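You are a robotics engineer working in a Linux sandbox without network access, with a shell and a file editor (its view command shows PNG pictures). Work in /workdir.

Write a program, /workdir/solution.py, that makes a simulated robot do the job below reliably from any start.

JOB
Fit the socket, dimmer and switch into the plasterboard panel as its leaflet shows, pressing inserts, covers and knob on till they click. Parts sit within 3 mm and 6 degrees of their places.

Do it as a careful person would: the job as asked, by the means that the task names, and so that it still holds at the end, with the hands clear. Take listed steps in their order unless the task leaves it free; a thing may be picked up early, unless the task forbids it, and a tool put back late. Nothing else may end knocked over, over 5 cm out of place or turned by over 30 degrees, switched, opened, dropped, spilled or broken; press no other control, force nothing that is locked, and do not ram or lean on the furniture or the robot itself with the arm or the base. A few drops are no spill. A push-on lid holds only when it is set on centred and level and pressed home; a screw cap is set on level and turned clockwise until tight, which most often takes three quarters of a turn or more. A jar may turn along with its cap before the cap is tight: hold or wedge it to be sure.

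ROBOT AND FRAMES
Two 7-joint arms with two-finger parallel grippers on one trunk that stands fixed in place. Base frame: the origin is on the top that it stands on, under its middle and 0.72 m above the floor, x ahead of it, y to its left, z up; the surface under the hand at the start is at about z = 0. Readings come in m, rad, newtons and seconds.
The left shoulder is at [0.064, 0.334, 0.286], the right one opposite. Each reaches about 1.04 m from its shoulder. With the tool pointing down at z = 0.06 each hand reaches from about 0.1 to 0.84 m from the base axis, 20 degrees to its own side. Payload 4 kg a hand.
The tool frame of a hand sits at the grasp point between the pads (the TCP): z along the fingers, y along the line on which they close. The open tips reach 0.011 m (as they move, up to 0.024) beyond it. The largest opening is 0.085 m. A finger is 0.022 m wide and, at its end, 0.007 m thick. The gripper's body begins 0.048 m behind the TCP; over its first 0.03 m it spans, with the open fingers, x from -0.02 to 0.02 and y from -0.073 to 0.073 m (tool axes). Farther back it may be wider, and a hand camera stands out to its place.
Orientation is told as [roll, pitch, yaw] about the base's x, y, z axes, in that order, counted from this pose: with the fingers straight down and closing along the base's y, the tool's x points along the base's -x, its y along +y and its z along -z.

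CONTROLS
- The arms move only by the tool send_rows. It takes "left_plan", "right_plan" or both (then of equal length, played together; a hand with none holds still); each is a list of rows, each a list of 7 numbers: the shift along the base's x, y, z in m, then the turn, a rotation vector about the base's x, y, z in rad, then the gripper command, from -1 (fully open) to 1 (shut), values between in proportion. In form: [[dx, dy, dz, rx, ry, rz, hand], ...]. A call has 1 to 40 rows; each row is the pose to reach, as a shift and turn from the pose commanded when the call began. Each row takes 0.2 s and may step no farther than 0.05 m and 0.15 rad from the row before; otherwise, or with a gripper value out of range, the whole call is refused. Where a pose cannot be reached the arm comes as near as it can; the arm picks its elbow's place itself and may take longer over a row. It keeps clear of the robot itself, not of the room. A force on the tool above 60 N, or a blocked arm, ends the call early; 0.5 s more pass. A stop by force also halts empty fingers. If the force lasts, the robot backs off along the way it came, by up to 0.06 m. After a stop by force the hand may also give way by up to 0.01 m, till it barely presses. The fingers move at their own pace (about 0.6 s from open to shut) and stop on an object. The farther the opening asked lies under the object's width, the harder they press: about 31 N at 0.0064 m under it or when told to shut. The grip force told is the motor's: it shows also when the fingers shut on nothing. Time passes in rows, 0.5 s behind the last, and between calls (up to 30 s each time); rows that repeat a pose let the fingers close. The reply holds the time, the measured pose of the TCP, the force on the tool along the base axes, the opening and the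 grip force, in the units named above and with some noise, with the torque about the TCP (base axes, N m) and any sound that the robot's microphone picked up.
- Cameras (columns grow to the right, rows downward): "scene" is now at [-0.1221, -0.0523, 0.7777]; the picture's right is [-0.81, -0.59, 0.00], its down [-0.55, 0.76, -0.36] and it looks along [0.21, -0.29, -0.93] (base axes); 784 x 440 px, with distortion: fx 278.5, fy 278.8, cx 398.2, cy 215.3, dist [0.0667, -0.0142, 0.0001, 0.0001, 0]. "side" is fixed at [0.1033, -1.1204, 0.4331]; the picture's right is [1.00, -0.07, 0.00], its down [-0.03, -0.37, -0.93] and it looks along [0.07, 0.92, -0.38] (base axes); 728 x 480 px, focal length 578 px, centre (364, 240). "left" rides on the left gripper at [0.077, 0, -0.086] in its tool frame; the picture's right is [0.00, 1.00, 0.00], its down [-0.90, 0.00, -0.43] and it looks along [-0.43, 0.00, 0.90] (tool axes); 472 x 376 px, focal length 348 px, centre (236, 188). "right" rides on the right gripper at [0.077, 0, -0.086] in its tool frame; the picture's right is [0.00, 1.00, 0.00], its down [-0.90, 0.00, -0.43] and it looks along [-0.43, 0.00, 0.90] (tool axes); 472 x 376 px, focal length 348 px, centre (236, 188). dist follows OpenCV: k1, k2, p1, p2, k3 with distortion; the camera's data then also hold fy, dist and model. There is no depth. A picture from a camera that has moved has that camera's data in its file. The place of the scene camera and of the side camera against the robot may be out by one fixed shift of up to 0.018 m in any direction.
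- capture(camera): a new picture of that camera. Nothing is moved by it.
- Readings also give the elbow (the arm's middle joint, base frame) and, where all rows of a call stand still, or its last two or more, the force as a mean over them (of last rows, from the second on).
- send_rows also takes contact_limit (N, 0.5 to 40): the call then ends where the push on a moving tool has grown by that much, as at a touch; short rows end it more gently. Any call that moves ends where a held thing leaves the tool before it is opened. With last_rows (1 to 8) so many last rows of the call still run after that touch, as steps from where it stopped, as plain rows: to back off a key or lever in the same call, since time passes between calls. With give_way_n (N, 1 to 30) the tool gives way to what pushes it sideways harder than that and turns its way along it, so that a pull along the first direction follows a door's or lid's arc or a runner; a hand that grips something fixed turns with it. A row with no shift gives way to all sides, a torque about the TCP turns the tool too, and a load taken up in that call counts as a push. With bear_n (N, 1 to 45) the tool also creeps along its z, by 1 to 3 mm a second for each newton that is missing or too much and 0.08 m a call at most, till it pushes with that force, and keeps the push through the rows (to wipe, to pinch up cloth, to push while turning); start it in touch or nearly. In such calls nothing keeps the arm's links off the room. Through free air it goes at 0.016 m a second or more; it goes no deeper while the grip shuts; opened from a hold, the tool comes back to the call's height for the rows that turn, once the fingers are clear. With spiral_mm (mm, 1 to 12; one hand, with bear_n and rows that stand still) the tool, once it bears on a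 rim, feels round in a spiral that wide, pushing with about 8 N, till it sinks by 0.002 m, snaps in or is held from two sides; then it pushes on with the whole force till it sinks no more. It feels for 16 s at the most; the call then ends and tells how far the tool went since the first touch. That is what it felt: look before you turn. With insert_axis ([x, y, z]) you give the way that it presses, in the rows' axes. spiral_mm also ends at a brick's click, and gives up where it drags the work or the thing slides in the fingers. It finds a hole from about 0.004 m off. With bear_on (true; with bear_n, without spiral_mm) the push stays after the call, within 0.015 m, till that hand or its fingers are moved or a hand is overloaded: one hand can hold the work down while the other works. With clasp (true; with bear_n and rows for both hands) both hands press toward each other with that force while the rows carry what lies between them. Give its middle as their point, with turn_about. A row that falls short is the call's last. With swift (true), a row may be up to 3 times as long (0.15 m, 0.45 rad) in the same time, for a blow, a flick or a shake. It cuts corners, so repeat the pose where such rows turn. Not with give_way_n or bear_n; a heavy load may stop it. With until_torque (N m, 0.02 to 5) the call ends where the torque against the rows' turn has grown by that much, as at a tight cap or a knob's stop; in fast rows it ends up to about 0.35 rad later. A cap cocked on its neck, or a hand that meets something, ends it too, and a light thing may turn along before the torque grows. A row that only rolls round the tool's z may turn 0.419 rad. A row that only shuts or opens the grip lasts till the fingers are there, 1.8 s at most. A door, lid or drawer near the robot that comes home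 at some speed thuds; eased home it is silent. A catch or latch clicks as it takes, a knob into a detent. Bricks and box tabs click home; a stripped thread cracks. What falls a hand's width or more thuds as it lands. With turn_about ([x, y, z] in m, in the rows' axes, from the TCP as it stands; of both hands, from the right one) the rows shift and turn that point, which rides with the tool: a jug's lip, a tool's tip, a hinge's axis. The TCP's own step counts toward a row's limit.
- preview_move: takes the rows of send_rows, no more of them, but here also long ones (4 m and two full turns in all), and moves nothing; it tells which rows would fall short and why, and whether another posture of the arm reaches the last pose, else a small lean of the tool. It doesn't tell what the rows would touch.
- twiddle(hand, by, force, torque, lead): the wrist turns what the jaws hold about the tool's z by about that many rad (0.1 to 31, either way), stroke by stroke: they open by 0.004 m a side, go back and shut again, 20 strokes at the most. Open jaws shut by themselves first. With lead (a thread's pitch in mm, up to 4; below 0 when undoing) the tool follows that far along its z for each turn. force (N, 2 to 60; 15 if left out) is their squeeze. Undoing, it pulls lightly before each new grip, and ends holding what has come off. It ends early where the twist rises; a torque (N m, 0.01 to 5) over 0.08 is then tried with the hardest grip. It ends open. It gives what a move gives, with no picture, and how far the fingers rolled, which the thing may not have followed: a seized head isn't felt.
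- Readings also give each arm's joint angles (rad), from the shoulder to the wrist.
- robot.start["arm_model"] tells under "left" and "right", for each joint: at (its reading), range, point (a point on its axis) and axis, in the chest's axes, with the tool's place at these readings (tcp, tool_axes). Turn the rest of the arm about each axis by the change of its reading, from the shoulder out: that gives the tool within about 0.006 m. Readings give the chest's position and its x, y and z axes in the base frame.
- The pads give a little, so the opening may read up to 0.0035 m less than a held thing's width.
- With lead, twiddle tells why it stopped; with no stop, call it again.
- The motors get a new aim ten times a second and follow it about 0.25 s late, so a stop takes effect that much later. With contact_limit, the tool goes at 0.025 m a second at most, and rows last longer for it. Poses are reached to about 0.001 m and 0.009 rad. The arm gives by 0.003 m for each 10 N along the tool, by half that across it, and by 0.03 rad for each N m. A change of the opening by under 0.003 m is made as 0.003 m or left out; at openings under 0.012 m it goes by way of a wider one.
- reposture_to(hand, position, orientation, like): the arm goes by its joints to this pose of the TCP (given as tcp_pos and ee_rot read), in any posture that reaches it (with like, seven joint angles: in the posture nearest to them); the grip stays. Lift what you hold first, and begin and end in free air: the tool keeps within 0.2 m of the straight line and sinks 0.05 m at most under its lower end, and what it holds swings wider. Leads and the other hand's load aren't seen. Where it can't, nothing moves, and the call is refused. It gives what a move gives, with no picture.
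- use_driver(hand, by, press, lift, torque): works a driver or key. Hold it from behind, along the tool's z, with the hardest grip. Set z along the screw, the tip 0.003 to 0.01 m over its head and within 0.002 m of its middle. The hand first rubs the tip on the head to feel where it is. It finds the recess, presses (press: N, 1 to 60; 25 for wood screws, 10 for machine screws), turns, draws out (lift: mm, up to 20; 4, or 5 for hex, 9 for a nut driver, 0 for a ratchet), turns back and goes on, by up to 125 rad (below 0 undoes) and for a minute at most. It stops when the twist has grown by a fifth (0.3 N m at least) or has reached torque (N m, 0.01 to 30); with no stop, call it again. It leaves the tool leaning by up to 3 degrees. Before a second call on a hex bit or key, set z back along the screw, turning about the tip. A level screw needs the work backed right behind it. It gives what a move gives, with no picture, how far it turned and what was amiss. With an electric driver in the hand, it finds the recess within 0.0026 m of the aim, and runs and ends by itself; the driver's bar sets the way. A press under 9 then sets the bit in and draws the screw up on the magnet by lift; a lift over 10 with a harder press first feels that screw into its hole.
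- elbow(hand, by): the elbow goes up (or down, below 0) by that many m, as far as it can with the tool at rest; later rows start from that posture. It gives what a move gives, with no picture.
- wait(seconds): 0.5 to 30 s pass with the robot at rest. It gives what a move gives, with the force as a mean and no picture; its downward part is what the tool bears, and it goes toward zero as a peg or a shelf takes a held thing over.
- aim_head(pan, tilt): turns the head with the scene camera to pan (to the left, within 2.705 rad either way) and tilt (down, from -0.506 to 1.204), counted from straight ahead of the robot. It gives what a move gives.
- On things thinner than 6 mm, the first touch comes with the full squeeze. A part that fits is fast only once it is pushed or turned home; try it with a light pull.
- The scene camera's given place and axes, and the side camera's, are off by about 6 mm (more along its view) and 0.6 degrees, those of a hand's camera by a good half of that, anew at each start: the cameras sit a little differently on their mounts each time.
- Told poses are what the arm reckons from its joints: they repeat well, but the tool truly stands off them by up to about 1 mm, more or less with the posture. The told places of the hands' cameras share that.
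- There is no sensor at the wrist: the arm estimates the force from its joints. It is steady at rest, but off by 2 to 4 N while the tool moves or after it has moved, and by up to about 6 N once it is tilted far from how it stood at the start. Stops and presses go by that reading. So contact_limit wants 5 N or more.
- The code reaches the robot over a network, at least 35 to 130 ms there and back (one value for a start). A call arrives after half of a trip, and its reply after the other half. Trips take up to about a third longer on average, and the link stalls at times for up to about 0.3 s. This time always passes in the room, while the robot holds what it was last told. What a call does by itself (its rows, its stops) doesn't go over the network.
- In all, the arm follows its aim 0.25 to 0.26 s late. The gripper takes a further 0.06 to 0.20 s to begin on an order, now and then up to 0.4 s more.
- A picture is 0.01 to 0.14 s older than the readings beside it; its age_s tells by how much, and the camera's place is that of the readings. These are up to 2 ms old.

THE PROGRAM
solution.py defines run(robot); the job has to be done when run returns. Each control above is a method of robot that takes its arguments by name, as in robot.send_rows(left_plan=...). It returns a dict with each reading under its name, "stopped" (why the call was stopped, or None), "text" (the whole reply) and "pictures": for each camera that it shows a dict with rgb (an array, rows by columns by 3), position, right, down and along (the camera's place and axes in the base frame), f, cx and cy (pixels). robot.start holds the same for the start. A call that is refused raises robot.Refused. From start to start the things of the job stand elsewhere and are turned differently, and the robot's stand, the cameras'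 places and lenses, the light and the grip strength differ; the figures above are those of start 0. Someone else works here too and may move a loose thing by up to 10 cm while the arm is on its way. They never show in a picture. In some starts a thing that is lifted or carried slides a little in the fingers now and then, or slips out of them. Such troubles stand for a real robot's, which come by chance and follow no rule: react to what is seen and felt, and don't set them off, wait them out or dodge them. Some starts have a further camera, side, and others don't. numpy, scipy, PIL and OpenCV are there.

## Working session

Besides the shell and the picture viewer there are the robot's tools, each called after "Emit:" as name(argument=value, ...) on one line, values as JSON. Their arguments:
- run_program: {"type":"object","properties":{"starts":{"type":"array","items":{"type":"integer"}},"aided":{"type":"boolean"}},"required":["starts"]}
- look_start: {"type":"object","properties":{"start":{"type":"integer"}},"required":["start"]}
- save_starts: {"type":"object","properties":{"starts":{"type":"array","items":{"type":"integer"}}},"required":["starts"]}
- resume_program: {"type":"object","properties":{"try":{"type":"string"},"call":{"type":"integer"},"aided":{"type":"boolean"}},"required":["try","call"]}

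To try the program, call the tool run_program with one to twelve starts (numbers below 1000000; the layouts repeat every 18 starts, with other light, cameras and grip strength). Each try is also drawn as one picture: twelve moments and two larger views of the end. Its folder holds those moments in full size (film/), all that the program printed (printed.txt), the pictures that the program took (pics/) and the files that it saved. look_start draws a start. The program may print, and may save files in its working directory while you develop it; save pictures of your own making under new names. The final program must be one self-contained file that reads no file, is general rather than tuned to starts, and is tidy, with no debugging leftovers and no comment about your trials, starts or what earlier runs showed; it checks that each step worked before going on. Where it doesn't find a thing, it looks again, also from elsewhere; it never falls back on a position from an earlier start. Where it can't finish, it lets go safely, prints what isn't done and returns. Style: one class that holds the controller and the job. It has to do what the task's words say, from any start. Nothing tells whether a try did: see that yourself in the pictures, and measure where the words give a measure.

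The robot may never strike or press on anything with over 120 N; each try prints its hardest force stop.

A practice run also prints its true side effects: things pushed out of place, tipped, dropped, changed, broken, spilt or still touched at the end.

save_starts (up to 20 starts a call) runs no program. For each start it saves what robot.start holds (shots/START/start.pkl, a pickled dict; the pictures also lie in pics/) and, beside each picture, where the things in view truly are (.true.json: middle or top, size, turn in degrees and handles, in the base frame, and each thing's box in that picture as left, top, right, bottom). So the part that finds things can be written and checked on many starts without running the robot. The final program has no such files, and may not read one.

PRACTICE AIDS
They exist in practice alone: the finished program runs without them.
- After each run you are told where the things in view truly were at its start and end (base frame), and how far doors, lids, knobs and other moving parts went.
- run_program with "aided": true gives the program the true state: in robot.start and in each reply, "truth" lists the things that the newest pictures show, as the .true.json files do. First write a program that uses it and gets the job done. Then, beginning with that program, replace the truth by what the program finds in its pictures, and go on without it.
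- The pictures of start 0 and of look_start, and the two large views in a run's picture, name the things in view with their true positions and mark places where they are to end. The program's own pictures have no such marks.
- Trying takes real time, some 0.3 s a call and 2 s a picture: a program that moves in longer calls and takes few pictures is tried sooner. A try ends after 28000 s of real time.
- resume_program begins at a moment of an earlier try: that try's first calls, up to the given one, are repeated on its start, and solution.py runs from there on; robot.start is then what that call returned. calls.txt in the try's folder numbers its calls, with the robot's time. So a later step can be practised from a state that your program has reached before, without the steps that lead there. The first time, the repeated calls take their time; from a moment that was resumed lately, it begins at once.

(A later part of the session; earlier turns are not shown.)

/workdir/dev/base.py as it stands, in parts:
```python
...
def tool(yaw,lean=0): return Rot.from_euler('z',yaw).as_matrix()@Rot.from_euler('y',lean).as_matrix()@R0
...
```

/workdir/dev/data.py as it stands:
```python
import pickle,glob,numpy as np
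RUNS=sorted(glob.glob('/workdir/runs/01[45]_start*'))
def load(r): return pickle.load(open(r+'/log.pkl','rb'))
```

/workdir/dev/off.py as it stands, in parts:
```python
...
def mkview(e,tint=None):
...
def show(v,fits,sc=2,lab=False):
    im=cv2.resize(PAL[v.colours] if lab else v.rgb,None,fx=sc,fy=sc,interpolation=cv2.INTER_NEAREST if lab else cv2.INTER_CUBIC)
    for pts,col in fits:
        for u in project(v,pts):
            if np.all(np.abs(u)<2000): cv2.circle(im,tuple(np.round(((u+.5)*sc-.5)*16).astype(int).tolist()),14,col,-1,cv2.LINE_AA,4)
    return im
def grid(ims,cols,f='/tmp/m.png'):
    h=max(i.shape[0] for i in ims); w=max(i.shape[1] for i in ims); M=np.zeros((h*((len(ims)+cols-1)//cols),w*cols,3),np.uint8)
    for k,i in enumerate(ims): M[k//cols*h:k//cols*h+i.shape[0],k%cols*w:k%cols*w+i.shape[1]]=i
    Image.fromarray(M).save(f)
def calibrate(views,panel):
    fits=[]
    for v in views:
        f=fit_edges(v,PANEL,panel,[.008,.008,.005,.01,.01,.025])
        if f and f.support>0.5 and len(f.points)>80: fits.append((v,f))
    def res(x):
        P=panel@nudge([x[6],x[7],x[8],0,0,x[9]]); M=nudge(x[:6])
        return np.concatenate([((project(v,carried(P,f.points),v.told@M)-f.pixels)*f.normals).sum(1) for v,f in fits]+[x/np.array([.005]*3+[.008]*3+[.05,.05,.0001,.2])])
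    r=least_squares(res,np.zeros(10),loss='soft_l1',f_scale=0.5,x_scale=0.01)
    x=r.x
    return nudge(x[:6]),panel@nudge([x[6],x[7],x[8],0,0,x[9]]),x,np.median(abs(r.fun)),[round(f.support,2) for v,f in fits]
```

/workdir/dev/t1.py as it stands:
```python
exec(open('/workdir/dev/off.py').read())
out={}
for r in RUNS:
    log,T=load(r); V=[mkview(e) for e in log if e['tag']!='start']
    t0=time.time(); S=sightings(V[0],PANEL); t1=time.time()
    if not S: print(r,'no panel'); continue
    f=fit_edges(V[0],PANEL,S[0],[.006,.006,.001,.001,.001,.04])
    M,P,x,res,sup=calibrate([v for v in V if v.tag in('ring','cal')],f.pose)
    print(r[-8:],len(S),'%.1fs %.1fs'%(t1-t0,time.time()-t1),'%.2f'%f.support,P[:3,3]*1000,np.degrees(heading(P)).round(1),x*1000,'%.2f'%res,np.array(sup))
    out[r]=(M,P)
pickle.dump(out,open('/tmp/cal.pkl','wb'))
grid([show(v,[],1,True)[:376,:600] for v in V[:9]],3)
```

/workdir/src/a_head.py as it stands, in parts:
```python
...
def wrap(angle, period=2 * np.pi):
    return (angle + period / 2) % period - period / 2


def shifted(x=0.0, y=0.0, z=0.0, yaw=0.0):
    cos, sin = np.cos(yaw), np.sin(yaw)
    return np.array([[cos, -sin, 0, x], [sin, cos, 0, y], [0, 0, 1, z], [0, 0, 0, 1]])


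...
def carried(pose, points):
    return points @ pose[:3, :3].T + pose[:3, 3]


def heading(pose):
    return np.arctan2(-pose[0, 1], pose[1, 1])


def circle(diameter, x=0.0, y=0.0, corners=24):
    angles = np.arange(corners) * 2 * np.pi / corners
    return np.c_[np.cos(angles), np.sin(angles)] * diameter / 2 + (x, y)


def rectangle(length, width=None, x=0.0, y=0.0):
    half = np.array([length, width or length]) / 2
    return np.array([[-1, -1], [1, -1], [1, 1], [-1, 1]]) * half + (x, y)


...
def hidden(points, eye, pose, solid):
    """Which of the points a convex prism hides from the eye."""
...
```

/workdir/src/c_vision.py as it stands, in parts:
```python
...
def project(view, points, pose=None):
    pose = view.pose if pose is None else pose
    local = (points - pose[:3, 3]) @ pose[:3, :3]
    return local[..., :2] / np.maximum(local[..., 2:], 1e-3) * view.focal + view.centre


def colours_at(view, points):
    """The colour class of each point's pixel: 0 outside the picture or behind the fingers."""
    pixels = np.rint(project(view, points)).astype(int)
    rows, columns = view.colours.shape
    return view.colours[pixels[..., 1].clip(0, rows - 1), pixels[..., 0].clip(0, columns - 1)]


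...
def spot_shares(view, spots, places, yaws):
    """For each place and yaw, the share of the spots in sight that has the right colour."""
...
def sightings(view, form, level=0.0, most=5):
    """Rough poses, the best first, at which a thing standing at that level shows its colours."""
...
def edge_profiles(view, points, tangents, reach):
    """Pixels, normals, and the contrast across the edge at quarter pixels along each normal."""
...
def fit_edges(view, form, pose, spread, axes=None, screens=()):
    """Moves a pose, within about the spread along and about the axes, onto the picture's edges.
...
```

```bash
cd /workdir; python - <<'EOF'
s=open('dev/off.py').read()
s=s.replace("r=least_squares(res,np.zeros(10),loss='soft_l1',f_scale=0.5,x_scale=0.01)","r=least_squares(res,np.zeros(10),x_scale=0.01)").replace(".05,.05,.0001,.2",".05,.05,.0005,.2")
s+='''
NAME={'triple frame':'frame','dimmer knob':'knob'}
def detect(v,kind,level=0.0):
    form=SHAPES[kind]; out=[]
    for pose in sightings(v,form,level):
        best=None
        for turn in((0,np.pi/2) if form.period and kind!='frame' else(0,)):
            f=fit_edges(v,form,pose@shifted(yaw=turn),[.002,.002,.0003,.002,.002,.06 if form.period else 1e-4])
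            if f is None: continue
            sh=np.array([spot_shares(v,s,f.pose[None,:3,3],np.array([heading(f.pose)]))[0] for s in form.spots])
            f.shares=sh; f.ok=all(sh>=[s[2] for s in form.spots]); f.merit=sh.mean()+f.support
            if best is None or (f.ok,f.merit)>(best.ok,best.merit): best=f
        if best: out.append(best)
    return out
'''
open('dev/off.py','w').write(s)
EOF
python dev/t1.py | cut -c1-150; cat > dev/t2.py <<'EOF'
exec(open('/workdir/dev/off.py').read())
cal=pickle.load(open('/tmp/cal.pkl','rb')); E={}; bad=[]; t0=time.time(); nv=0
for r in RUNS:
    log,T=load(r); M,P=cal[r]; V=[mkview(e) for e in log if e['tag'] not in('start','scene')]
    seen={}
    for v in V:
        v.pose=v.told@M; nv+=1; hit=False
        for kind,form in SHAPES.items():
            for f in detect(v,kind,P[2,3]):
                t=min(T,key=lambda t:np.linalg.norm(t['centre'][:2]-f.pose[:2,3])); d=(f.pose[:2,3]-t['centre'][:2])*1000
                dy=np.degrees(wrap(heading(f.pose)-np.radians(t['yaw']),form.period)) if form.period else 0
                right=NAME.get(t['name'],t['name'])==kind and np.linalg.norm(d)<5 and abs(dy)<6
                if right:
                    if f.ok and f.support>0.6 and v.tag in('ring','cal'): seen[tuple(t['centre'])]=1
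                    if v.tag==t['name'] and np.linalg.norm(v.tool[:2,3]-t['centre'][:2])<0.01: hit=f.ok; E.setdefault(kind,[]).append([*d,dy,f.support])
                elif f.ok and f.support>0.5: bad.append((v,f,kind)); print('FALSE',r[-7:],v.tag,kind,t['name'],d,round(dy),'%.2f'%f.support,f.shares)
        if v.tag not in('ring','cal') and not hit: print('MISS',r[-7:],v.tag)
    print(r[-7:],'survey misses',[t['name'] for t in T if NAME.get(t['name'],t['name']) in SHAPES and tuple(t['centre']) not in seen])
for k,e in E.items(): e=np.array(e); print(k,len(e),e.mean(0),e.std(0),e[:,3].min().round(2))
print((time.time()-t0)/nv)
if bad: grid([show(v,[(carried(f.pose,SHAPES[k].edges[:,:3]),(255,0,255))],1) for v,f,k in bad[:12]],4)
EOF
python dev/t2.py
```

```text
_start17 1 0.6s 0.7s 0.89 [370.07  89.46   0.88] -180.0 [ 1.91  1.61  3.99 -3.55  2.26  5.94 -3.02 -2.18 -0.27 -0.57] 0.18 [1. 1. 1. 1. 1. 1. 1. 1. 1.
4_start8 1 0.5s 0.7s 0.86 [ 259.58 -280.32   -0.61] -90.1 [ 1.36  1.75 -4.59  1.26 -3.23 -1.57 -4.84 12.89  0.1  10.47] 0.16 [1.   0.98 1.   0.97 1.  
5_start1 1 0.5s 0.7s 0.86 [ 259.94 -279.33   -0.43] -90.1 [ 2.79 -0.39  1.37  3.58  5.3  -1.43 -8.27  6.89 -2.45 -1.26] 0.21 [1.   1.   1.   1.   1.  
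_start10 1 0.5s 0.7s 0.89 [ 259.83 -279.81    0.45] -90.0 [ 1.17  1.12 -4.53  0.56 -6.24  4.   -4.52  3.97 -1.61 -3.01] 0.20 [1.   1.   1.   1.   1.  
_start11 1 0.5s 0.5s 0.95 [ 259.89 -279.43   -0.18] -89.9 [ 0.42  3.64 -4.87  4.36  4.26 -2.28 12.07 -5.25 -1.24  2.54] 0.23 [1.   0.97 1.   1.   1.  
_start13 1 0.3s 0.6s 0.84 [ 260.3  -280.11    0.52] -90.0 [ 0.1   0.33 -1.23  3.29  2.56 -3.41  3.22 -7.15  0.26  2.58] 0.21 [0.99 1.   1.   1.   1.  
_start14 1 0.6s 0.7s 0.92 [ 259.98 -280.06    0.06] -90.0 [-0.71  1.68  2.06  3.52  0.92  2.75 -5.61 -3.45  1.26  3.19] 0.18 [1.   1.   1.   1.   1.  
_start34 1 0.4s 0.6s 0.84 [ 259.67 -279.58    1.58] -90.0 [ -3.88  -0.98  -0.43  -1.33  -1.02  -2.34 -17.75 -12.03  -0.1    2.84] 0.19 [1.   0.89 1.  
5_start4 1 0.5s 0.7s 0.65 [ 260.8  -280.96    1.69] -90.0 [  1.68   3.06  -0.32   5.13   3.68   2.37 -11.66 -11.74   0.56   9.02] 0.23 [1.   1.   1.  
5_start5 1 0.4s 0.5s 0.82 [ 260.1  -279.9     0.51] -90.0 [  1.11   4.64   0.27   0.15   0.32   2.17 -11.23 -11.1   -1.3   15.73] 0.20 [1.   1.   1.  
_start53 1 0.3s 0.6s 0.88 [369.22  88.86   1.14] -180.0 [  0.56   0.22   0.08   0.36   2.54  -4.16  -0.8   11.16   0.21 -17.75] 0.21 [1. 1. 1. 1. 1. 1
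5_start7 1 0.4s 0.6s 0.85 [ 258.93 -280.19    0.77] -90.0 [ 0.62 -3.56 -5.7   2.12  2.88 -1.54 -5.24 -8.23 -1.02 -1.09] 0.19 [1.   1.   1.   1.   1.  
FALSE start17 ring frame triple frame [70.11  8.13] 0 0.59 [1.   1.   0.75 0.91]
FALSE start17 ring frame triple frame [-70.75  -8.4 ] 0 0.54 [1.   1.   0.75 0.91]
FALSE start17 ring frame triple frame [70.28  8.22] 0 0.57 [1.   1.   0.75 0.91]
FALSE start17 ring frame triple frame [-70.45  -8.21] 0 0.82 [0.83 0.77 0.75 0.65]
FALSE start17 ring socket cover socket cover [ 0.43 -0.7 ] -90 0.99 [1. 1. 1. 1. 1.]
FALSE start17 ring socket cover socket cover [ 0.07 -0.15] -90 0.93 [1. 1. 1. 1. 1.]
FALSE start17 ring socket insert socket insert [ 0.5  -1.02] 90 0.96 [1.   1.   1.   0.97]
FALSE start17 cal frame triple frame [-70.47  -8.36] 0 0.61 [1.   1.   0.75 0.91]
FALSE start17 cal frame triple frame [70.51  8.07] 0 0.50 [0.92 1.   0.75 0.89]
FALSE start17 cal socket cover socket cover [ 0.98 -0.36] -90 0.94 [1.  1.  1.  0.9 1. ]
FALSE start17 cal dimmer cover switch rocker [ 0.46 -0.34] 0 0.86 [1.   0.92 1.   1.   0.75 0.83]
FALSE start17 cal frame triple frame [-70.73  -8.52] 0 0.68 [1.   1.   0.78 0.97]
FALSE start17 cal frame triple frame [70.33  8.21] 0 0.69 [1.   1.   0.93 0.84]
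FALSE start17 cal frame triple frame [-70.56  -8.34] 0 0.62 [1.   1.   0.82 0.89]
FALSE start17 wall box socket cover socket cover [ 0.23 -0.28] -90 0.99 [1. 1. 1. 1. 1.]
MISS start17 wall box
FALSE start17 triple frame frame triple frame [-70.49  -8.45] 0 0.59 [1.   1.   0.75 0.91]
FALSE start17 socket cover socket cover socket cover [ 0.17 -0.54] -90 0.97 [1. 1. 1. 1. 1.]
MISS start17 socket cover
start17 survey misses ['socket cover']
FALSE _start8 ring dimmer insert dimmer insert [-0.95  0.22] -90 0.96 [1. 1. 1. 1.]
FALSE _start8 ring dimmer cover dimmer cover [-0.88  0.39] 89 1.00 [1. 1. 1. 1. 1. 1.]
FALSE _start8 ring socket insert socket insert [-0.19 -0.67] -90 0.94 [1. 1. 1. 1.]
FALSE _start8 ring knob dimmer cover [ 17.23 -12.46] 0 0.53 [0.86 0.71 0.71]
FALSE _start8 ring frame triple frame [-42.58 -57.13] 0 0.67 [1.   1.   0.79 0.89]
FALSE _start8 ring frame triple frame [41.15 57.44] 0 0.66 [1.   1.   0.78 0.82]
FALSE _start8 ring frame triple frame [41.24 57.48] 0 0.63 [1.   1.   0.81 0.86]
FALSE _start8 cal socket insert socket insert [-1.03  0.17] -90 0.94 [1.   1.   0.84 0.7 ]
FALSE _start8 cal dimmer insert dimmer insert [-0.68 -0.33] -90 0.74 [1.   1.   0.71 0.67]
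FALSE _start8 cal frame triple frame [-43.06 -57.22] 0 0.62 [1.   0.83 0.75 0.82]
FALSE _start8 cal socket cover triple frame [-61.06 -60.18] 90 0.52 [0.83 1.   0.8  0.86 0.65]
FALSE _start8 cal knob switch rocker [ 13.32 -17.87] 0 0.53 [0.86 0.75 0.71]
FALSE _start8 dimmer cover dimmer cover dimmer cover [-0.04  0.61] 89 0.99 [1. 1. 1. 1. 1. 1.]
MISS _start8 dimmer cover
FALSE _start8 dimmer insert dimmer insert dimmer insert [-0.53  0.91] -89 0.94 [1.   1.   1.   0.75]
MISS _start8 dimmer insert
FALSE _start8 dimmer knob socket insert socket insert [-0.22 -0.17] 90 0.96 [1. 1. 1. 1.]
FALSE _start8 socket insert socket insert socket insert [-0.56 -0.56] -90 0.96 [1. 1. 1. 1.]
MISS _start8 socket insert
FALSE _start8 triple frame frame triple frame [40.87 57.46] 0 0.75 [1.   1.   0.9  0.88]
FALSE _start8 triple frame frame triple frame [-42.87 -57.22] 0 0.69 [1.   1.   0.9  0.88]
MISS _start8 wall box
_start8 survey misses ['socket insert', 'dimmer cover']
FALSE _start1 ring dimmer cover dimmer cover [-0.21  0.49] 90 0.92 [1. 1. 1. 1. 1. 1.]
FALSE _start1 ring frame triple frame [-9.95 70.77] 0 0.67 [1.   1.   0.83 0.89]
FALSE _start1 ring frame triple frame [  9.73 -69.81] 0 0.68 [1.   1.   0.75 0.86]
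FALSE _start1 ring frame triple frame [-9.78 71.26] 0 0.65 [1.   1.   0.75 0.9 ]
FALSE _start1 ring frame triple frame [  9.84 -69.2 ] 0 0.83 [1.   0.95 0.96 0.71]
FALSE _start1 cal dimmer cover dimmer cover [-0.64  2.71] 90 0.99 [1.   1.   1.   0.98 0.71 0.65]
FALSE _start1 cal frame triple frame [-10.12  70.74] 0 0.61 [1.   1.   0.77 0.78]
FALSE _start1 dimmer cover dimmer cover dimmer cover [-0.11  0.32] 90 1.00 [1.   1.   1.   1.   0.95 1.  ]
MISS _start1 dimmer cover
FALSE _start1 switch insert dimmer insert dimmer insert [-0.35  0.22] -90 0.96 [1.   0.93 0.95 0.8 ]
FALSE _start1 dimmer knob dimmer cover dimmer cover [0.1  0.26] 90 0.98 [1. 1. 1. 1. 1. 1.]
FALSE _start1 socket insert frame triple frame [ 10.31 -69.73] 0 0.56 [1.   1.   0.76 0.78]
FALSE _start1 triple frame frame triple frame [-9.43 70.64] 0 0.57 [1.   1.   0.75 0.91]
FALSE _start1 triple frame frame triple frame [ 10.25 -69.49] 0 0.79 [0.83 0.89 0.75 0.71]
MISS _start1 switch rocker
_start1 survey misses []
FALSE start10 ring dimmer insert dimmer insert [-0.01  0.46] -90 0.92 [1. 1. 1. 1.]
FALSE start10 ring socket insert socket insert [-0.18  0.1 ] 90 0.96 [1. 1. 1. 1.]
FALSE start10 ring dimmer insert dimmer insert [-0.49  0.64] -90 0.96 [1.   1.   1.   0.97]
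FALSE start10 ring frame triple frame [ 10.56 -69.77] 0 0.68 [1.   0.92 0.83 0.86]
FALSE start10 ring frame triple frame [-10.69  70.51] 0 0.73 [0.95 0.95 0.83 0.71]
FALSE start10 ring frame triple frame [-10.92  70.53] 0 0.63 [1.   1.   0.75 0.91]
FALSE start10 ring frame triple frame [ 10.36 -69.52] 0 0.62 [1.   0.95 0.81 0.8 ]
FALSE start10 ring socket cover triple frame [ 0.33 86.27] 90 0.59 [0.83 1.   0.8  0.93 0.94]
FALSE start10 cal frame triple frame [-11.24  70.99] 0 0.58 [1.   1.   0.75 0.86]
FALSE start10 cal frame triple frame [  9.76 -69.05] 0 0.64 [1.   1.   0.78 0.86]
FALSE start10 cal dimmer insert dimmer insert [-0.19 -0.03] -90 0.98 [1.   1.   1.   0.71]
FALSE start10 cal frame triple frame [-10.61  70.32] 0 0.79 [0.95 0.89 0.83 0.65]
FALSE start10 cal dimmer insert dimmer insert [-0.4   0.11] -90 0.97 [1.   1.   0.91 0.9 ]
FALSE start10 dimmer insert dimmer insert dimmer insert [-0.11  0.24] -90 0.93 [1.   1.   1.   0.75]
MISS start10 dimmer insert
FALSE start10 switch insert dimmer insert dimmer insert [-0.23  0.75] 90 1.00 [0.71 0.93 1.   0.88]
FALSE start10 triple frame frame triple frame [ 10.65 -70.04] 0 0.60 [1.   1.   0.78 0.82]
FALSE start10 triple frame frame triple frame [-10.42  69.88] 0 0.77 [0.83 0.89 0.75 0.71]
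MISS start10 wall box
start10 survey misses []
FALSE start11 ring socket insert socket insert [0.49 0.72] -89 0.99 [1. 1. 1. 1.]
FALSE start11 ring frame triple frame [ 84.1  -53.86] 89 0.51 [0.5  0.67 0.8  0.71]
FALSE start11 ring frame triple frame [ 15.48 -68.77] 0 0.60 [1.   1.   0.75 0.91]
FALSE start11 ring frame triple frame [-15.92  69.47] 0 0.59 [1.   1.   0.75 0.91]
FALSE start11 cal socket insert socket insert [0.39 1.63] -90 0.95 [1.   1.   1.   0.81]
FALSE start11 cal socket insert panel leaflet [-83.91  44.94] 0 0.62 [0.94 0.94 0.53 0.52]
FALSE start11 cal frame triple frame [-16.34  70.28] 0 0.64 [1.   1.   0.75 0.91]
FALSE start11 cal frame triple frame [ 14.86 -68.06] 0 0.60 [1.   1.   0.75 0.91]
FALSE start11 cal socket cover triple frame [ -9.89 -16.89] 90 0.52 [0.89 0.71 0.8  0.71 0.71]
FALSE start11 cal socket cover switch insert [8.01 0.51] -90 0.54 [0.83 0.88 0.8  0.79 0.6 ]
FALSE start11 cal frame triple frame [ 15.67 -68.97] 0 0.79 [1.   1.   0.89 0.84]
FALSE start11 switch insert socket insert socket insert [1.22 0.77] -89 0.97 [1.   1.   1.   0.78]
FALSE start11 dimmer knob socket insert socket insert [0.97 1.1 ] -90 0.98 [1.   1.   1.   0.93]
FALSE start11 socket insert socket insert socket insert [-0.08  0.32] -89 0.96 [1. 1. 1. 1.]
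MISS start11 socket insert
FALSE start11 triple frame frame triple frame [-16.31  69.87] 0 0.56 [1.   1.   0.75 0.91]
FALSE start11 triple frame frame triple frame [ 15.08 -68.12] 0 0.76 [0.83 0.89 0.75 0.71]
FALSE start11 wall box socket cover socket cover [-0.77  1.44] 90 1.00 [1. 1. 1. 1. 1.]
MISS start11 wall box
start11 survey misses ['wall box', 'socket insert']
FALSE start13 ring dimmer insert dimmer insert [-0.06 -0.5 ] 90 0.94 [1. 1. 1. 1.]
FALSE start13 ring dimmer cover dimmer cover [ 1.21 -0.06] -90 0.89 [1. 1. 1. 1. 1. 1.]
FALSE start13 ring dimmer cover panel leaflet [-60.33  32.62] 67 0.55 [0.83 0.92 0.75 0.8  0.5  0.36]
FALSE start13 ring knob triple frame [-26.15 -38.86] 0 0.55 [0.86 0.8  0.62]
FALSE start13 ring frame triple frame [  2.34 -70.61] 0 0.78 [1.   1.   0.86 0.91]
FALSE start13 ring frame triple frame [-0.97 71.04] 0 0.81 [0.75 1.   0.76 0.84]
FALSE start13 ring socket cover socket cover [0.08 0.23] -89 1.00 [0.89 1.   0.8  0.86 0.83]
FALSE start13 ring socket cover socket cover [-0.43  0.17] -89 0.95 [1. 1. 1. 1. 1.]
FALSE start13 cal dimmer insert dimmer insert [-0.35 -0.87] 90 1.00 [1.   1.   1.   0.79]
FALSE start13 cal dimmer insert dimmer insert [-0.32 -0.69] 90 0.91 [1.   0.88 0.94 0.59]
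FALSE start13 cal dimmer insert dimmer insert [-0.52 -0.54] 90 0.92 [1.   0.94 1.   0.6 ]
FALSE start13 cal frame triple frame [  2.02 -70.86] 0 0.70 [0.9  1.   0.79 0.84]
FALSE start13 dimmer cover dimmer cover dimmer cover [0.61 0.21] 90 0.99 [1. 1. 1. 1. 1. 1.]
MISS start13 dimmer cover
FALSE start13 dimmer insert dimmer insert dimmer insert [-0.35 -0.39] 90 0.93 [1.   1.   1.   0.75]
MISS start13 dimmer insert
MISS start13 wall box
FALSE start13 socket cover socket cover socket cover [-0.28  0.42] -90 0.98 [1. 1. 1. 1. 1.]
MISS start13 socket cover
start13 survey misses ['socket cover', 'dimmer cover']
FALSE start14 ring dimmer insert dimmer insert [ 0.45 -0.34] 90 0.99 [1. 1. 1. 1.]
FALSE start14 ring dimmer cover dimmer cover [-0.43  0.29] 90 1.00 [1. 1. 1. 1. 1. 1.]
FALSE start14 ring socket insert socket insert [-0.06  0.1 ] -89 0.97 [1. 1. 1. 1.]
FALSE start14 ring dimmer insert dimmer insert [ 0.09 -0.5 ] 90 0.99 [1.   0.86 0.65 0.58]
FALSE start14 ring frame triple frame [ 7.79 69.95] 0 0.70 [0.83 0.77 0.75 0.89]
FALSE start14 ring socket cover socket cover [-0.53  0.05] -90 1.00 [1. 1. 1. 1. 1.]
FALSE start14 cal frame triple frame [ 7.37 70.33] 0 0.59 [1.   0.88 0.78 0.94]
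FALSE start14 cal socket cover dimmer insert [ 6.6  -1.75] -1 0.59 [0.89 0.88 0.89 0.79 0.83]
FALSE start14 cal socket cover dimmer insert [ 0.1  -2.31] 0 0.60 [0.89 0.71 0.8  0.71 0.83]
FALSE start14 cal dimmer insert dimmer insert [ 0.25 -0.71] 90 0.99 [1.   1.   1.   0.85]
FALSE start14 cal frame triple frame [ 7.71 70.21] 0 0.72 [1.   0.88 0.84 0.89]
FALSE start14 cal frame triple frame [ -7.41 -70.86] 0 0.68 [0.83 1.   0.79 0.88]
FALSE start14 dimmer insert dimmer insert dimmer insert [0.44 0.3 ] 89 0.93 [1.   1.   1.   0.88]
MISS start14 dimmer insert
FALSE start14 dimmer cover dimmer insert dimmer insert [0.91 0.18] 89 0.94 [1.   0.79 0.65 0.67]
FALSE start14 dimmer cover dimmer cover dimmer cover [-0.03  0.53] 90 1.00 [1. 1. 1. 1. 1. 1.]
MISS start14 dimmer cover
FALSE start14 socket insert socket insert socket insert [0.1  0.61] -90 0.96 [1. 1. 1. 1.]
MISS start14 socket insert
MISS start14 wall box
MISS start14 wall box
FALSE start14 socket cover socket cover socket cover [-0.27 -0.17] -89 0.95 [1.   1.   0.94 0.85 0.75]
MISS start14 socket cover
start14 survey misses ['dimmer insert', 'socket cover', 'dimmer cover', 'dimmer knob']
FALSE start34 ring socket insert socket insert [-0.49  0.09] 90 1.00 [1. 1. 1. 1.]
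FALSE start34 ring frame triple frame [  9.77 -69.83] 0 0.60 [1.   1.   0.75 0.91]
FALSE start34 ring frame triple frame [-10.6   70.46] 0 0.73 [0.83 0.77 0.75 0.84]
FALSE start34 ring socket cover triple frame [ 24.52 -79.23] -90 0.56 [0.83 0.88 0.83 0.86 0.77]
FALSE start34 cal socket insert socket insert [-0.68  0.56] 89 0.94 [1.   1.   0.88 0.76]
FALSE start34 cal frame triple frame [  9.53 -69.65] 0 0.61 [1.   1.   0.75 0.91]
FALSE start34 cal frame triple frame [-10.81  70.71] 0 0.64 [1.   0.88 0.82 0.89]
FALSE start34 cal frame triple frame [  9.56 -70.  ] 0 0.74 [1.   1.   0.92 0.84]
FALSE start34 cal frame triple frame [-10.8   70.35] 0 0.60 [1.   0.88 0.75 0.9 ]
FALSE start34 cal frame triple frame [-10.98  70.26] 0 0.61 [1.   0.88 0.75 0.9 ]
FALSE start34 dimmer knob socket insert socket insert [0.14 0.12] 90 0.95 [1.   1.   1.   0.98]
FALSE start34 socket insert socket insert socket insert [-0.08  0.26] 90 0.84 [1. 1. 1. 1.]
MISS start34 socket insert
FALSE start34 triple frame frame triple frame [  9.94 -69.53] 0 0.60 [1.   1.   0.75 0.91]
FALSE start34 triple frame frame triple frame [-10.43  70.65] 0 0.89 [0.83 0.89 0.75 0.71]
MISS start34 wall box
start34 survey misses ['socket insert']
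FALSE _start4 ring dimmer insert dimmer insert [ 0.53 -1.43] -90 0.99 [1. 1. 1. 1.]
FALSE _start4 ring dimmer cover dimmer cover [ 0.79 -1.34] 90 0.94 [1. 1. 1. 1. 1. 1.]
FALSE _start4 ring socket insert socket insert [ 0.43 -1.11] 90 0.99 [1. 1. 1. 1.]
FALSE _start4 ring dimmer insert dimmer insert [ 0.76 -1.15] -89 0.97 [1. 1. 1. 1.]
FALSE _start4 ring frame triple frame [-15.87  67.44] 0 0.85 [1.   0.95 0.96 0.78]
FALSE _start4 ring frame triple frame [ 17.23 -70.2 ] 1 0.67 [1.   1.   0.79 0.9 ]
FALSE _start4 ring socket cover triple frame [ 9.71 17.13] 0 0.57 [0.83 0.86 0.89 0.8  0.83]
FALSE _start4 cal socket insert socket insert [150.68  99.49] 68 0.58 [0.94 0.85 0.55 0.34]
FALSE _start4 cal dimmer insert dimmer insert [ 1.04 -2.21] -90 0.98 [1.   1.   1.   0.69]
FALSE _start4 cal frame triple frame [ 17.5  -70.36] 1 0.63 [1.   1.   0.75 0.91]
FALSE _start4 cal dimmer insert dimmer insert [ 0.54 -1.92] -90 0.97 [0.88 1.   0.77 0.49]
FALSE _start4 cal frame triple frame [ 17.34 -70.58] 1 0.63 [1.   1.   0.81 0.78]
FALSE _start4 cal dimmer insert dimmer insert [ 0.72 -1.35] -89 0.97 [1. 1. 1. 1.]
FALSE _start4 cal frame triple frame [-15.55  67.73] 1 0.63 [1.   1.   0.75 0.95]
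FALSE _start4 cal socket cover switch insert [-10.61  -3.28] 90 0.59 [0.89 0.89 0.8  0.71 0.77]
FALSE _start4 cal knob switch insert [-4.48 20.02] 0 0.54 [0.86 0.8  0.62]
FALSE _start4 cal frame triple frame [ 17.49 -70.47] 1 0.78 [1.   1.   0.87 0.78]
FALSE _start4 dimmer cover dimmer cover dimmer cover [ 0.33 -0.72] 89 1.00 [1. 1. 1. 1. 1. 1.]
MISS _start4 dimmer cover
FALSE _start4 dimmer insert dimmer insert dimmer insert [ 0.55 -0.74] -89 0.97 [1. 1. 1. 1.]
MISS _start4 dimmer insert
FALSE _start4 triple frame frame triple frame [-16.02  67.53] 1 0.63 [1.   1.   0.75 0.91]
MISS _start4 wall box
_start4 survey misses ['socket insert', 'dimmer insert', 'dimmer cover']
FALSE _start5 ring dimmer cover dimmer cover [ 0.28 -0.23] 90 0.88 [0.89 1.   1.   0.89 0.86 0.83]
FALSE _start5 ring socket insert socket insert [-0.11  0.41] 90 0.99 [1. 1. 1. 1.]
FALSE _start5 ring dimmer insert dimmer insert [-0.7   0.08] 90 0.98 [1.   1.   0.95 1.  ]
FALSE _start5 ring socket cover triple frame [ 11.88 -84.73] -90 0.61 [0.83 1.   0.83 0.87 0.94]
FALSE _start5 ring dimmer cover dimmer cover [0.01 0.39] 89 0.97 [1. 1. 1. 1. 1. 1.]
FALSE _start5 ring frame triple frame [ -0.79 -70.78] 0 0.70 [1.   1.   0.82 0.84]
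FALSE _start5 ring frame triple frame [ 1.12 70.76] 0 0.79 [1.   0.95 0.79 0.84]
FALSE _start5 ring socket cover socket cover [-0.05  0.6 ] -90 1.00 [1.   1.   0.89 0.64 0.6 ]
FALSE _start5 ring socket cover socket cover [-0.44  0.85] 90 0.93 [1. 1. 1. 1. 1.]
FALSE _start5 cal dimmer cover dimmer cover [-0.18  0.07] 90 1.00 [0.89 1.   1.   0.8  0.79 0.77]
FALSE _start5 cal frame triple frame [ -0.74 -70.91] 1 0.84 [1.   1.   0.87 0.81]
FALSE _start5 cal frame triple frame [ 1.   71.01] 0 0.61 [1.   1.   0.75 0.91]
FALSE _start5 dimmer cover dimmer insert dimmer insert [0.02 0.97] -90 0.96 [1.   1.   0.95 0.8 ]
FALSE _start5 dimmer cover dimmer cover dimmer cover [0.45 0.54] 90 1.00 [1. 1. 1. 1. 1. 1.]
MISS _start5 dimmer cover
FALSE _start5 socket insert socket insert socket insert [-0.05  0.88] 90 0.99 [1. 1. 1. 1.]
MISS _start5 socket insert
FALSE _start5 triple frame frame triple frame [ -0.82 -70.92] 0 0.56 [1.   1.   0.75 0.91]
FALSE _start5 wall box dimmer cover switch rocker [-0.09  7.11] 1 0.60 [1.   0.92 1.   0.92 0.64 0.83]
MISS _start5 wall box
FALSE _start5 wall box socket cover socket cover [-0.56  1.08] 90 0.96 [0.89 1.   0.98 0.93 0.83]
FALSE _start5 socket cover socket cover socket cover [-0.38  0.65] 90 1.00 [1. 1. 1. 1. 1.]
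MISS _start5 socket cover
_start5 survey misses ['socket cover', 'dimmer cover']
FALSE start53 ring frame triple frame [-71.68  -8.63] 0 0.62 [1.   1.   0.82 0.88]
FALSE start53 ring frame triple frame [69.18  7.95] 0 0.62 [1.   1.   0.75 0.91]
FALSE start53 ring frame triple frame [69.57  7.87] 0 0.57 [0.92 1.   0.75 0.91]
FALSE start53 ring socket cover socket cover [-1.42 -1.06] -90 1.00 [1. 1. 1. 1. 1.]
FALSE start53 ring socket cover socket cover [-1.72 -1.19] -90 0.94 [1. 1. 1. 1. 1.]
FALSE start53 cal frame triple frame [-71.72  -9.15] 0 0.61 [1.   1.   0.75 0.91]
FALSE start53 cal frame triple frame [69.03  7.46] 0 0.50 [0.9  1.   0.75 0.88]
FALSE start53 cal frame triple frame [-71.59  -8.99] 0 0.66 [1.   1.   0.82 0.94]
FALSE start53 cal frame triple frame [-71.43  -9.1 ] 0 0.69 [1.   1.   0.84 0.89]
FALSE start53 cal frame triple frame [69.43  7.53] 0 0.67 [0.92 1.   0.87 0.88]
MISS start53 wall box
FALSE start53 wall box socket cover socket cover [-0.95 -1.09] -90 1.00 [1.   1.   1.   1.   0.88]
MISS start53 wall box
FALSE start53 triple frame frame triple frame [69.19  7.52] 0 0.59 [1.   1.   0.75 0.91]
FALSE start53 triple frame frame triple frame [-71.33  -9.04] 0 0.78 [0.83 0.89 0.75 0.65]
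MISS start53 dimmer cover
start53 survey misses []
FALSE _start7 ring dimmer insert dimmer insert [-1.46  0.09] 89 0.92 [1. 1. 1. 1.]
FALSE _start7 ring dimmer cover dimmer cover [-0.46  0.12] -90 1.00 [1.   1.   1.   1.   1.   0.95]
FALSE _start7 ring socket insert socket insert [-0.92  0.1 ] 90 0.86 [1. 1. 1. 1.]
FALSE _start7 ring frame triple frame [  3.3  -70.43] 0 0.61 [1.   0.95 0.78 0.83]
FALSE _start7 ring dimmer cover dimmer cover [-0.49  0.14] -90 1.00 [1. 1. 1. 1. 1. 1.]
FALSE _start7 ring frame triple frame [-5.66 71.6 ] 0 0.68 [1.   1.   0.84 0.89]
FALSE _start7 ring frame triple frame [  3.44 -69.91] 0 0.69 [1.   1.   0.82 0.89]
FALSE _start7 cal socket insert socket insert [-1.35  0.18] 89 0.92 [1.   1.   1.   0.68]
FALSE _start7 cal frame triple frame [-6.3  71.33] 0 0.62 [1.   1.   0.75 0.91]
FALSE _start7 cal frame triple frame [  2.66 -70.  ] 0 0.63 [1.   1.   0.78 0.82]
FALSE _start7 cal dimmer cover dimmer cover [-0.81  0.5 ] -90 0.92 [1.   1.   1.   1.   0.79 0.95]
FALSE _start7 cal socket cover triple frame [-10.97 -55.95] 90 0.53 [0.89 0.83 0.8  0.71 0.71]
FALSE _start7 cal frame triple frame [  2.8  -70.46] 0 0.76 [1.   1.   0.93 0.71]
FALSE _start7 dimmer insert dimmer insert dimmer insert [-0.39  0.27] 90 0.98 [1. 1. 1. 1.]
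MISS _start7 dimmer insert
FALSE _start7 dimmer cover dimmer cover dimmer cover [-0.49  0.38] -90 0.95 [1. 1. 1. 1. 1. 1.]
MISS _start7 dimmer cover
FALSE _start7 dimmer knob dimmer cover dimmer cover [-0.06  0.27] -90 0.99 [1. 1. 1. 1. 1. 1.]
FALSE _start7 switch insert socket insert socket insert [-0.82  0.19] 90 0.96 [0.89 0.86 0.77 0.85]
FALSE _start7 socket insert socket insert socket insert [-0.58  0.27] 90 0.98 [1. 1. 1. 1.]
FALSE _start7 socket insert frame triple frame [  3.45 -70.47] 0 0.58 [1.   0.95 0.83 0.78]
MISS _start7 socket insert
FALSE _start7 triple frame frame triple frame [  3.49 -70.03] 0 0.61 [1.   1.   0.75 0.86]
FALSE _start7 triple frame frame triple frame [-5.54 71.3 ] 0 0.86 [1.   0.95 0.75 0.71]
MISS _start7 wall box
FALSE _start7 wall box frame triple frame [-5.15 71.95] 0 0.59 [1.   1.   0.75 0.91]
FALSE _start7 wall box frame triple frame [  4.06 -69.47] 0 0.74 [1.   1.   0.93 0.65]
MISS _start7 wall box
FALSE _start7 switch rocker frame triple frame [-5.16 71.87] 0 0.59 [1.   1.   0.75 0.91]
FALSE _start7 switch rocker frame triple frame [  3.99 -69.55] 0 0.75 [1.   1.   0.93 0.65]
MISS _start7 switch rocker
MISS _start7 wall box
_start7 survey misses ['dimmer insert', 'dimmer cover']
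wall box 29 [-0.03  0.05  0.    0.89] [0.52 0.64 0.   0.03] 0.83
switch rocker 10 [-0.51 -0.19  0.23  0.97] [0.55 0.42 0.27 0.02] 0.94
frame 12 [-0.2   0.11 -0.03  0.93] [0.54 0.65 0.3  0.04] 0.86
dimmer insert 6 [ 0.   -0.    0.21  0.97] [0.27 0.51 0.18 0.01] 0.95
switch insert 12 [-0.09  0.   -0.01  0.86] [0.65 0.64 0.33 0.01] 0.85
socket insert 6 [ 0.23 -0.27 -0.05  0.96] [0.45 0.81 0.25 0.05] 0.85
dimmer cover 4 [ 0.45 -0.06 -0.13  0.98] [0.39 0.85 0.21 0.02] 0.95
knob 12 [-0.05 -0.06  0.    0.61] [0.53 0.82 0.   0.09] 0.48
socket cover 8 [-0.19 -0.16  0.12  0.99] [0.5  0.43 0.27 0.01] 0.96
0.969797361980785
```

```bash
cd /workdir; cat > dev/t3.py <<'EOF'
exec(open('/workdir/dev/off.py').read())
cal=pickle.load(open('/tmp/cal.pkl','rb')); ims=[]
for r in (RUNS[1],RUNS[4]):
    log,T=load(r); M,P=cal[r]; done=set()
    for e in log:
        kind=NAME.get(e['tag'],e['tag'])
        if kind not in('wall box','socket insert','switch insert','knob','dimmer insert') or kind in done: continue
        done.add(kind); v=mkview(e); v.pose=v.told@M
        t=min(T,key=lambda t:np.linalg.norm(t['centre'][:2]-v.tool[:2,3])); form=SHAPES[kind]
        f=fit_edges(v,form,shifted(*t['centre'][:2],P[2,3],np.radians(t['yaw'])),[.001,.001,.0003,.002,.002,.01])
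        im=show(v,[(carried(f.pose,form.edges[:,:3]),(0,255,0))],4 if kind=='knob' else 2.4); c=np.int32(project(v,carried(f.pose,np.array([0,0,form.height*.6])))*(4 if kind=='knob' else 2.4))
        ims.append(im[max(c[1]-190,0):c[1]+190,c[0]-175:c[0]+175])
grid(ims,5)
EOF
python dev/t3.py
```

```text
(no output)
```

View /tmp/m.png

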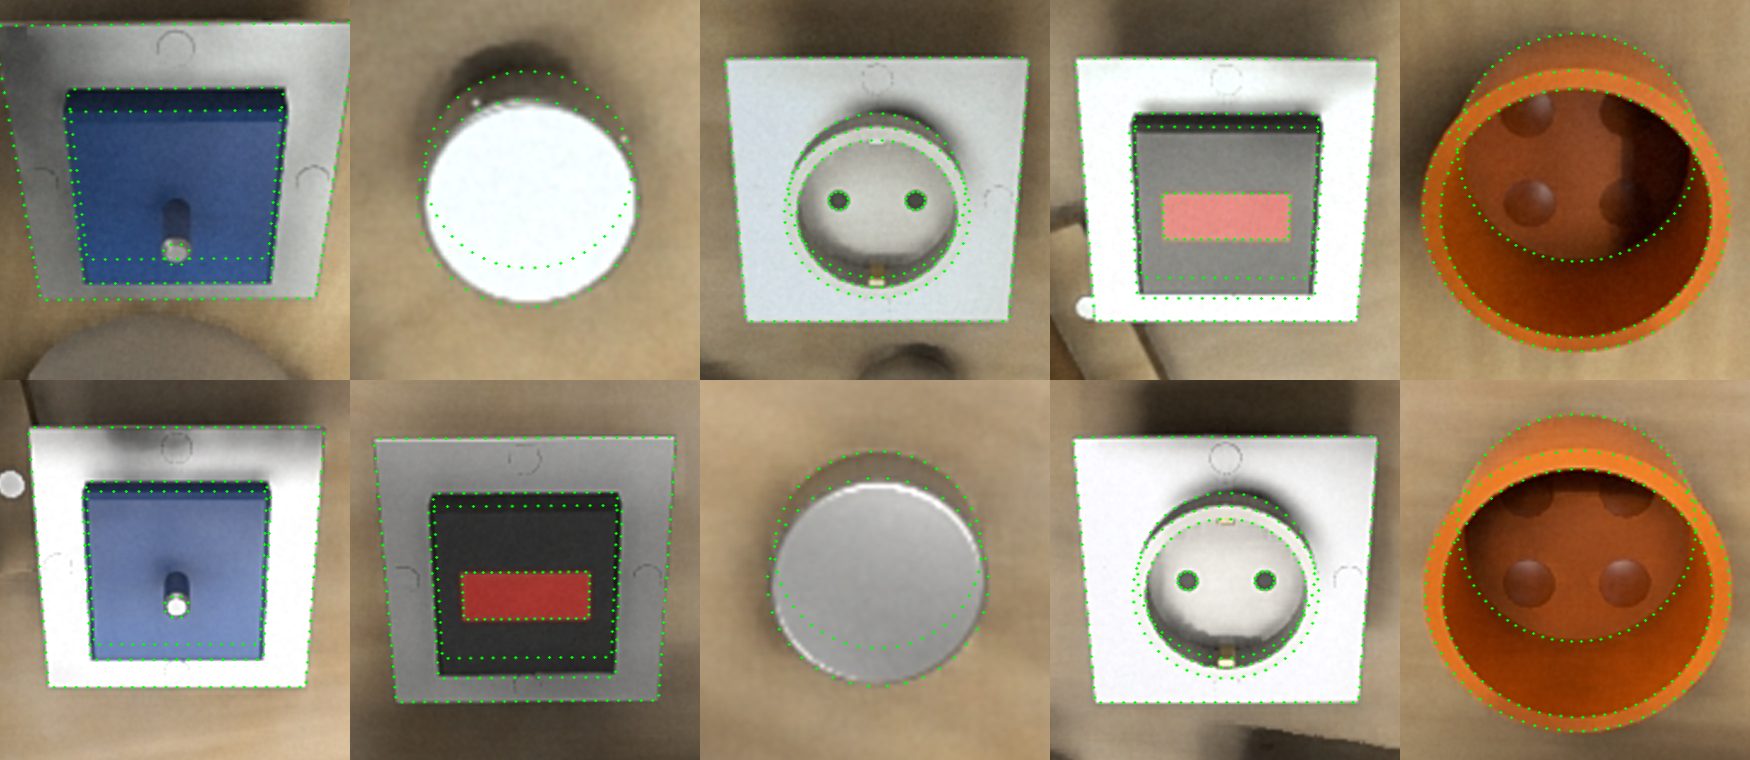

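```bash
cd /workdir; cat > dev/t4.py <<'EOF'
exec(open('/workdir/dev/off.py').read())
cal=pickle.load(open('/tmp/cal.pkl','rb'))
sq=lambda s:rectangle(s); ci=lambda s:circle(s,corners=36)
RIMS={'wall box':[(ci,.070,.047),(ci,.062,.047),(ci,.067,0)],'socket insert':[(sq,.07,.029),(ci,.044,.04),(ci,.038,.04),(ci,.044,.029),(lambda s:circle(s,.0095),.005,.03)],
'dimmer insert':[(sq,.07,.029),(sq,.043,.039),(sq,.044,.029),(ci,.006,.055)],'switch insert':[(sq,.07,.029),(sq,.043,.04),(sq,.044,.029),(lambda s:rectangle(s,s*.4),.03,.04)],
'frame':[(lambda s:rectangle(s+.142,s),.081,.012),(lambda s:rectangle(s+.142,s),.081,0),(sq,.056,.012),(lambda s:rectangle(s,x=.071),.056,.012),(sq,.056,.002)],
'socket cover':[(sq,.055,.014),(sq,.055,0),(ci,.038,.014)],'dimmer cover':[(sq,.055,.014),(ci,.0085,.014)],'switch rocker':[(sq,.055,.014),(lambda s:rectangle(.021,s),.0033,.014)],'knob':[(ci,.034,.016),(ci,.035,0)]}
OB={}
for r in RUNS:
    log,T=load(r); M,P=cal[r]
    for e in log:
        if e['tag'] in('start','scene','ring'): continue
        v=mkview(e); v.pose=v.told@M
        for t in T:
            kind=NAME.get(t['name'],t['name'])
            if kind not in SHAPES: continue
            form=SHAPES[kind]; p=shifted(*t['centre'][:2],P[2,3],np.radians(t['yaw']))
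            if np.linalg.norm(p[:3,3]-v.pose[:3,3])>0.3 or (colours_at(v,carried(p,form.edges[:,:3]))>0).mean()<.95: continue
            f=fit_edges(v,form,p,[.001,.001,.0003,.002,.002,.01])
            if f and f.support>.5: OB.setdefault(kind,[]).append((v,f.pose))
for kind,rims in RIMS.items():
    form=SHAPES[kind]
    for fn,s0,z0 in rims:
        s,z=s0,z0; sup=0
        for it in range(4):
            A=[];B=[]
            for v,p in OB[kind]:
                E=rim(fn(s),z,.002); X=carried(p,E[:,:3]); k=colours_at(v,X)>0
                for so in form.solids: k&=~hidden(X+[0,0,.001]*np.array(z>.005),v.pose[:3,3],p,so)
                if k.sum()<5: continue
                px,n,c=edge_profiles(v,X[k],E[k,3:]@p[:3,:3].T,3); o=np.arange(-12,13)/4
                b=c.argmax(1); ok=(b>0)&(b<24)&(c.max(1)>10)
                E2=rim(fn(s*1.0001),z,.002)
                if len(E2)!=len(E): continue
                J=np.c_[((project(v,carried(p,E2[k,:3]))-px)*n).sum(1)/(s*1e-4),((project(v,X[k]+[0,0,1e-5])-px)*n).sum(1)/1e-5]
                A.append(J[ok]);B.append(o[b][ok]); sup=ok.mean()
            A=np.vstack(A);B=np.concatenate(B); d=least_squares(lambda x:A@x/1000-B,[0,0],loss='cauchy',f_scale=.5).x/1000; s+=d[0];z+=d[1]
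        print(kind,len(OB[kind]),'%.1f %.1f -> %.2f %.2f'%(s0*1e3,z0*1e3,s*1e3,z*1e3),'inl %.2f'%(abs(B)<.9).mean())
EOF
python dev/t4.py
```

```text
wall box 39 70.0 47.0 -> 70.58 46.93 inl 0.99
wall box 39 62.0 47.0 -> 61.77 46.95 inl 1.00
wall box 39 67.0 0.0 -> 67.46 3.17 inl 0.96
socket insert 15 70.0 29.0 -> 69.88 28.88 inl 0.99
socket insert 15 44.0 40.0 -> 44.23 40.16 inl 0.97
socket insert 15 38.0 40.0 -> 38.09 40.15 inl 0.99
socket insert 15 44.0 29.0 -> 43.95 29.16 inl 0.78Traceback (most recent call last):
  File "/workdir/dev/t4.py", line 37, in <module>
    A=np.vstack(A);B=np.concatenate(B); d=least_squares(lambda x:A@x/1000-B,[0,0],loss='cauchy',f_scale=.5).x/1000; s+=d[0];z+=d[1]
    return _nx.concatenate(arrs, 0, dtype=dtype, casting=casting)
           ~~~~~~~~~~~~~~~^^^^^^^^^^^^^^^^^^^^^^^^^^^^^^^^^^^^^^^
ValueError: need at least one array to concatenate
```

```bash
cd /workdir; sed -i 's/,(lambda s:circle(s,.0095),.005,.03)\]/]/' dev/t4.py; python dev/t4.py | tail -n +8
```

```text
dimmer insert 13 70.0 29.0 -> 69.81 28.79 inl 0.96Traceback (most recent call last):
  File "/workdir/dev/t4.py", line 37, in <module>
    A=np.vstack(A);B=np.concatenate(B); d=least_squares(lambda x:A@x/1000-B,[0,0],loss='cauchy',f_scale=.5).x/1000; s+=d[0];z+=d[1]
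    return _nx.concatenate(arrs, 0, dtype=dtype, casting=casting)
           ~~~~~~~~~~~~~~~^^^^^^^^^^^^^^^^^^^^^^^^^^^^^^^^^^^^^^^
ValueError: need at least one array to concatenate
```

```bash
cd /workdir; sed -i 's/,z,.002)/,z,.00213)/g; s/X+\[0,0,.001\]/X+[0,0,.002]/' dev/t4.py; python dev/t4.py | tail -n +8
```

```text
dimmer insert 13 70.0 29.0 -> 69.81 28.79 inl 0.96
dimmer insert 13 43.0 39.0 -> 44.16 38.23 inl 1.00
dimmer insert 13 44.0 29.0 -> 44.21 29.33 inl 0.99
dimmer insert 13 6.0 55.0 -> 5.78 53.45 inl 0.73
switch insert 14 70.0 29.0 -> 69.91 28.84 inl 0.98
switch insert 14 43.0 40.0 -> 44.02 38.49 inl 0.97
switch insert 14 44.0 29.0 -> 44.28 29.76 inl 1.00
switch insert 14 30.0 40.0 -> 30.44 40.49 inl 1.00
frame 1 81.0 12.0 -> 80.79 11.92 inl 1.00
frame 1 81.0 0.0 -> 81.00 0.00 inl nan
frame 1 56.0 12.0 -> 56.81 11.94 inl 1.00
frame 1 56.0 12.0 -> 56.89 11.81 inl 1.00/workdir/dev/t4.py:38: RuntimeWarning: Mean of empty slice.
  print(kind,len(OB[kind]),'%.1f %.1f -> %.2f %.2f'%(s0*1e3,z0*1e3,s*1e3,z*1e3),'inl %.2f'%(abs(B)<.9).mean())
numpy/_core/_methods.py:144: RuntimeWarning: invalid value encountered in scalar divide
  ret = ret.dtype.type(ret / rcount)
Traceback (most recent call last):
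  File "/workdir/dev/t4.py", line 37, in <module>
    A=np.vstack(A);B=np.concatenate(B); d=least_squares(lambda x:A@x/1000-B,[0,0],loss='cauchy',f_scale=.5).x/1000; s+=d[0];z+=d[1]
ValueError: need at least one array to concatenate
```

```bash
cd /workdir; python - <<'EOF'
s=open('dev/t4.py').read()
s=s.replace("            A=np.vstack(A)","            if not A: B=np.zeros(1)+9; break\n            A=np.vstack(A)")
s=s.replace("(sq,.043,.039),(sq,.044,.029),(ci,.006,.055)","(sq,.041,.04)").replace("(sq,.043,.04),(sq,.044,.029),(lambda s:rectangle(s,s*.4),.03,.04)","(sq,.041,.04)")
s=s.replace(">0).mean()<.95",">0).mean()<.7").replace("(lambda s:rectangle(s+.142,s),.081,0),","")
open('dev/t4.py','w').write(s)
EOF
python dev/t4.py 2>/dev/null| tail -n +9
```

```text
dimmer insert 15 41.0 40.0 -> 44.17 38.23 inl 1.00
switch insert 17 70.0 29.0 -> 69.93 28.79 inl 0.97
switch insert 17 41.0 40.0 -> 44.06 38.44 inl 0.97
frame 12 81.0 12.0 -> 80.94 11.88 inl 1.00
frame 12 56.0 12.0 -> 56.74 11.76 inl 0.93
frame 12 56.0 12.0 -> 56.59 11.82 inl 0.91
frame 12 56.0 2.0 -> 59.65 0.31 inl 0.00
socket cover 17 55.0 14.0 -> 54.81 13.94 inl 1.00
socket cover 17 55.0 0.0 -> 54.29 -0.44 inl 0.86
socket cover 17 38.0 14.0 -> 38.39 13.80 inl 0.99
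dimmer cover 19 55.0 14.0 -> 54.81 13.87 inl 1.00
dimmer cover 19 8.5 14.0 -> 8.76 13.94 inl 0.99
switch rocker 19 55.0 14.0 -> 54.86 13.90 inl 0.99
switch rocker 19 3.3 14.0 -> 3.93 14.34 inl 0.93
knob 23 34.0 16.0 -> 33.19 15.72 inl 0.82
knob 23 35.0 0.0 -> 34.92 0.04 inl 0.91
```

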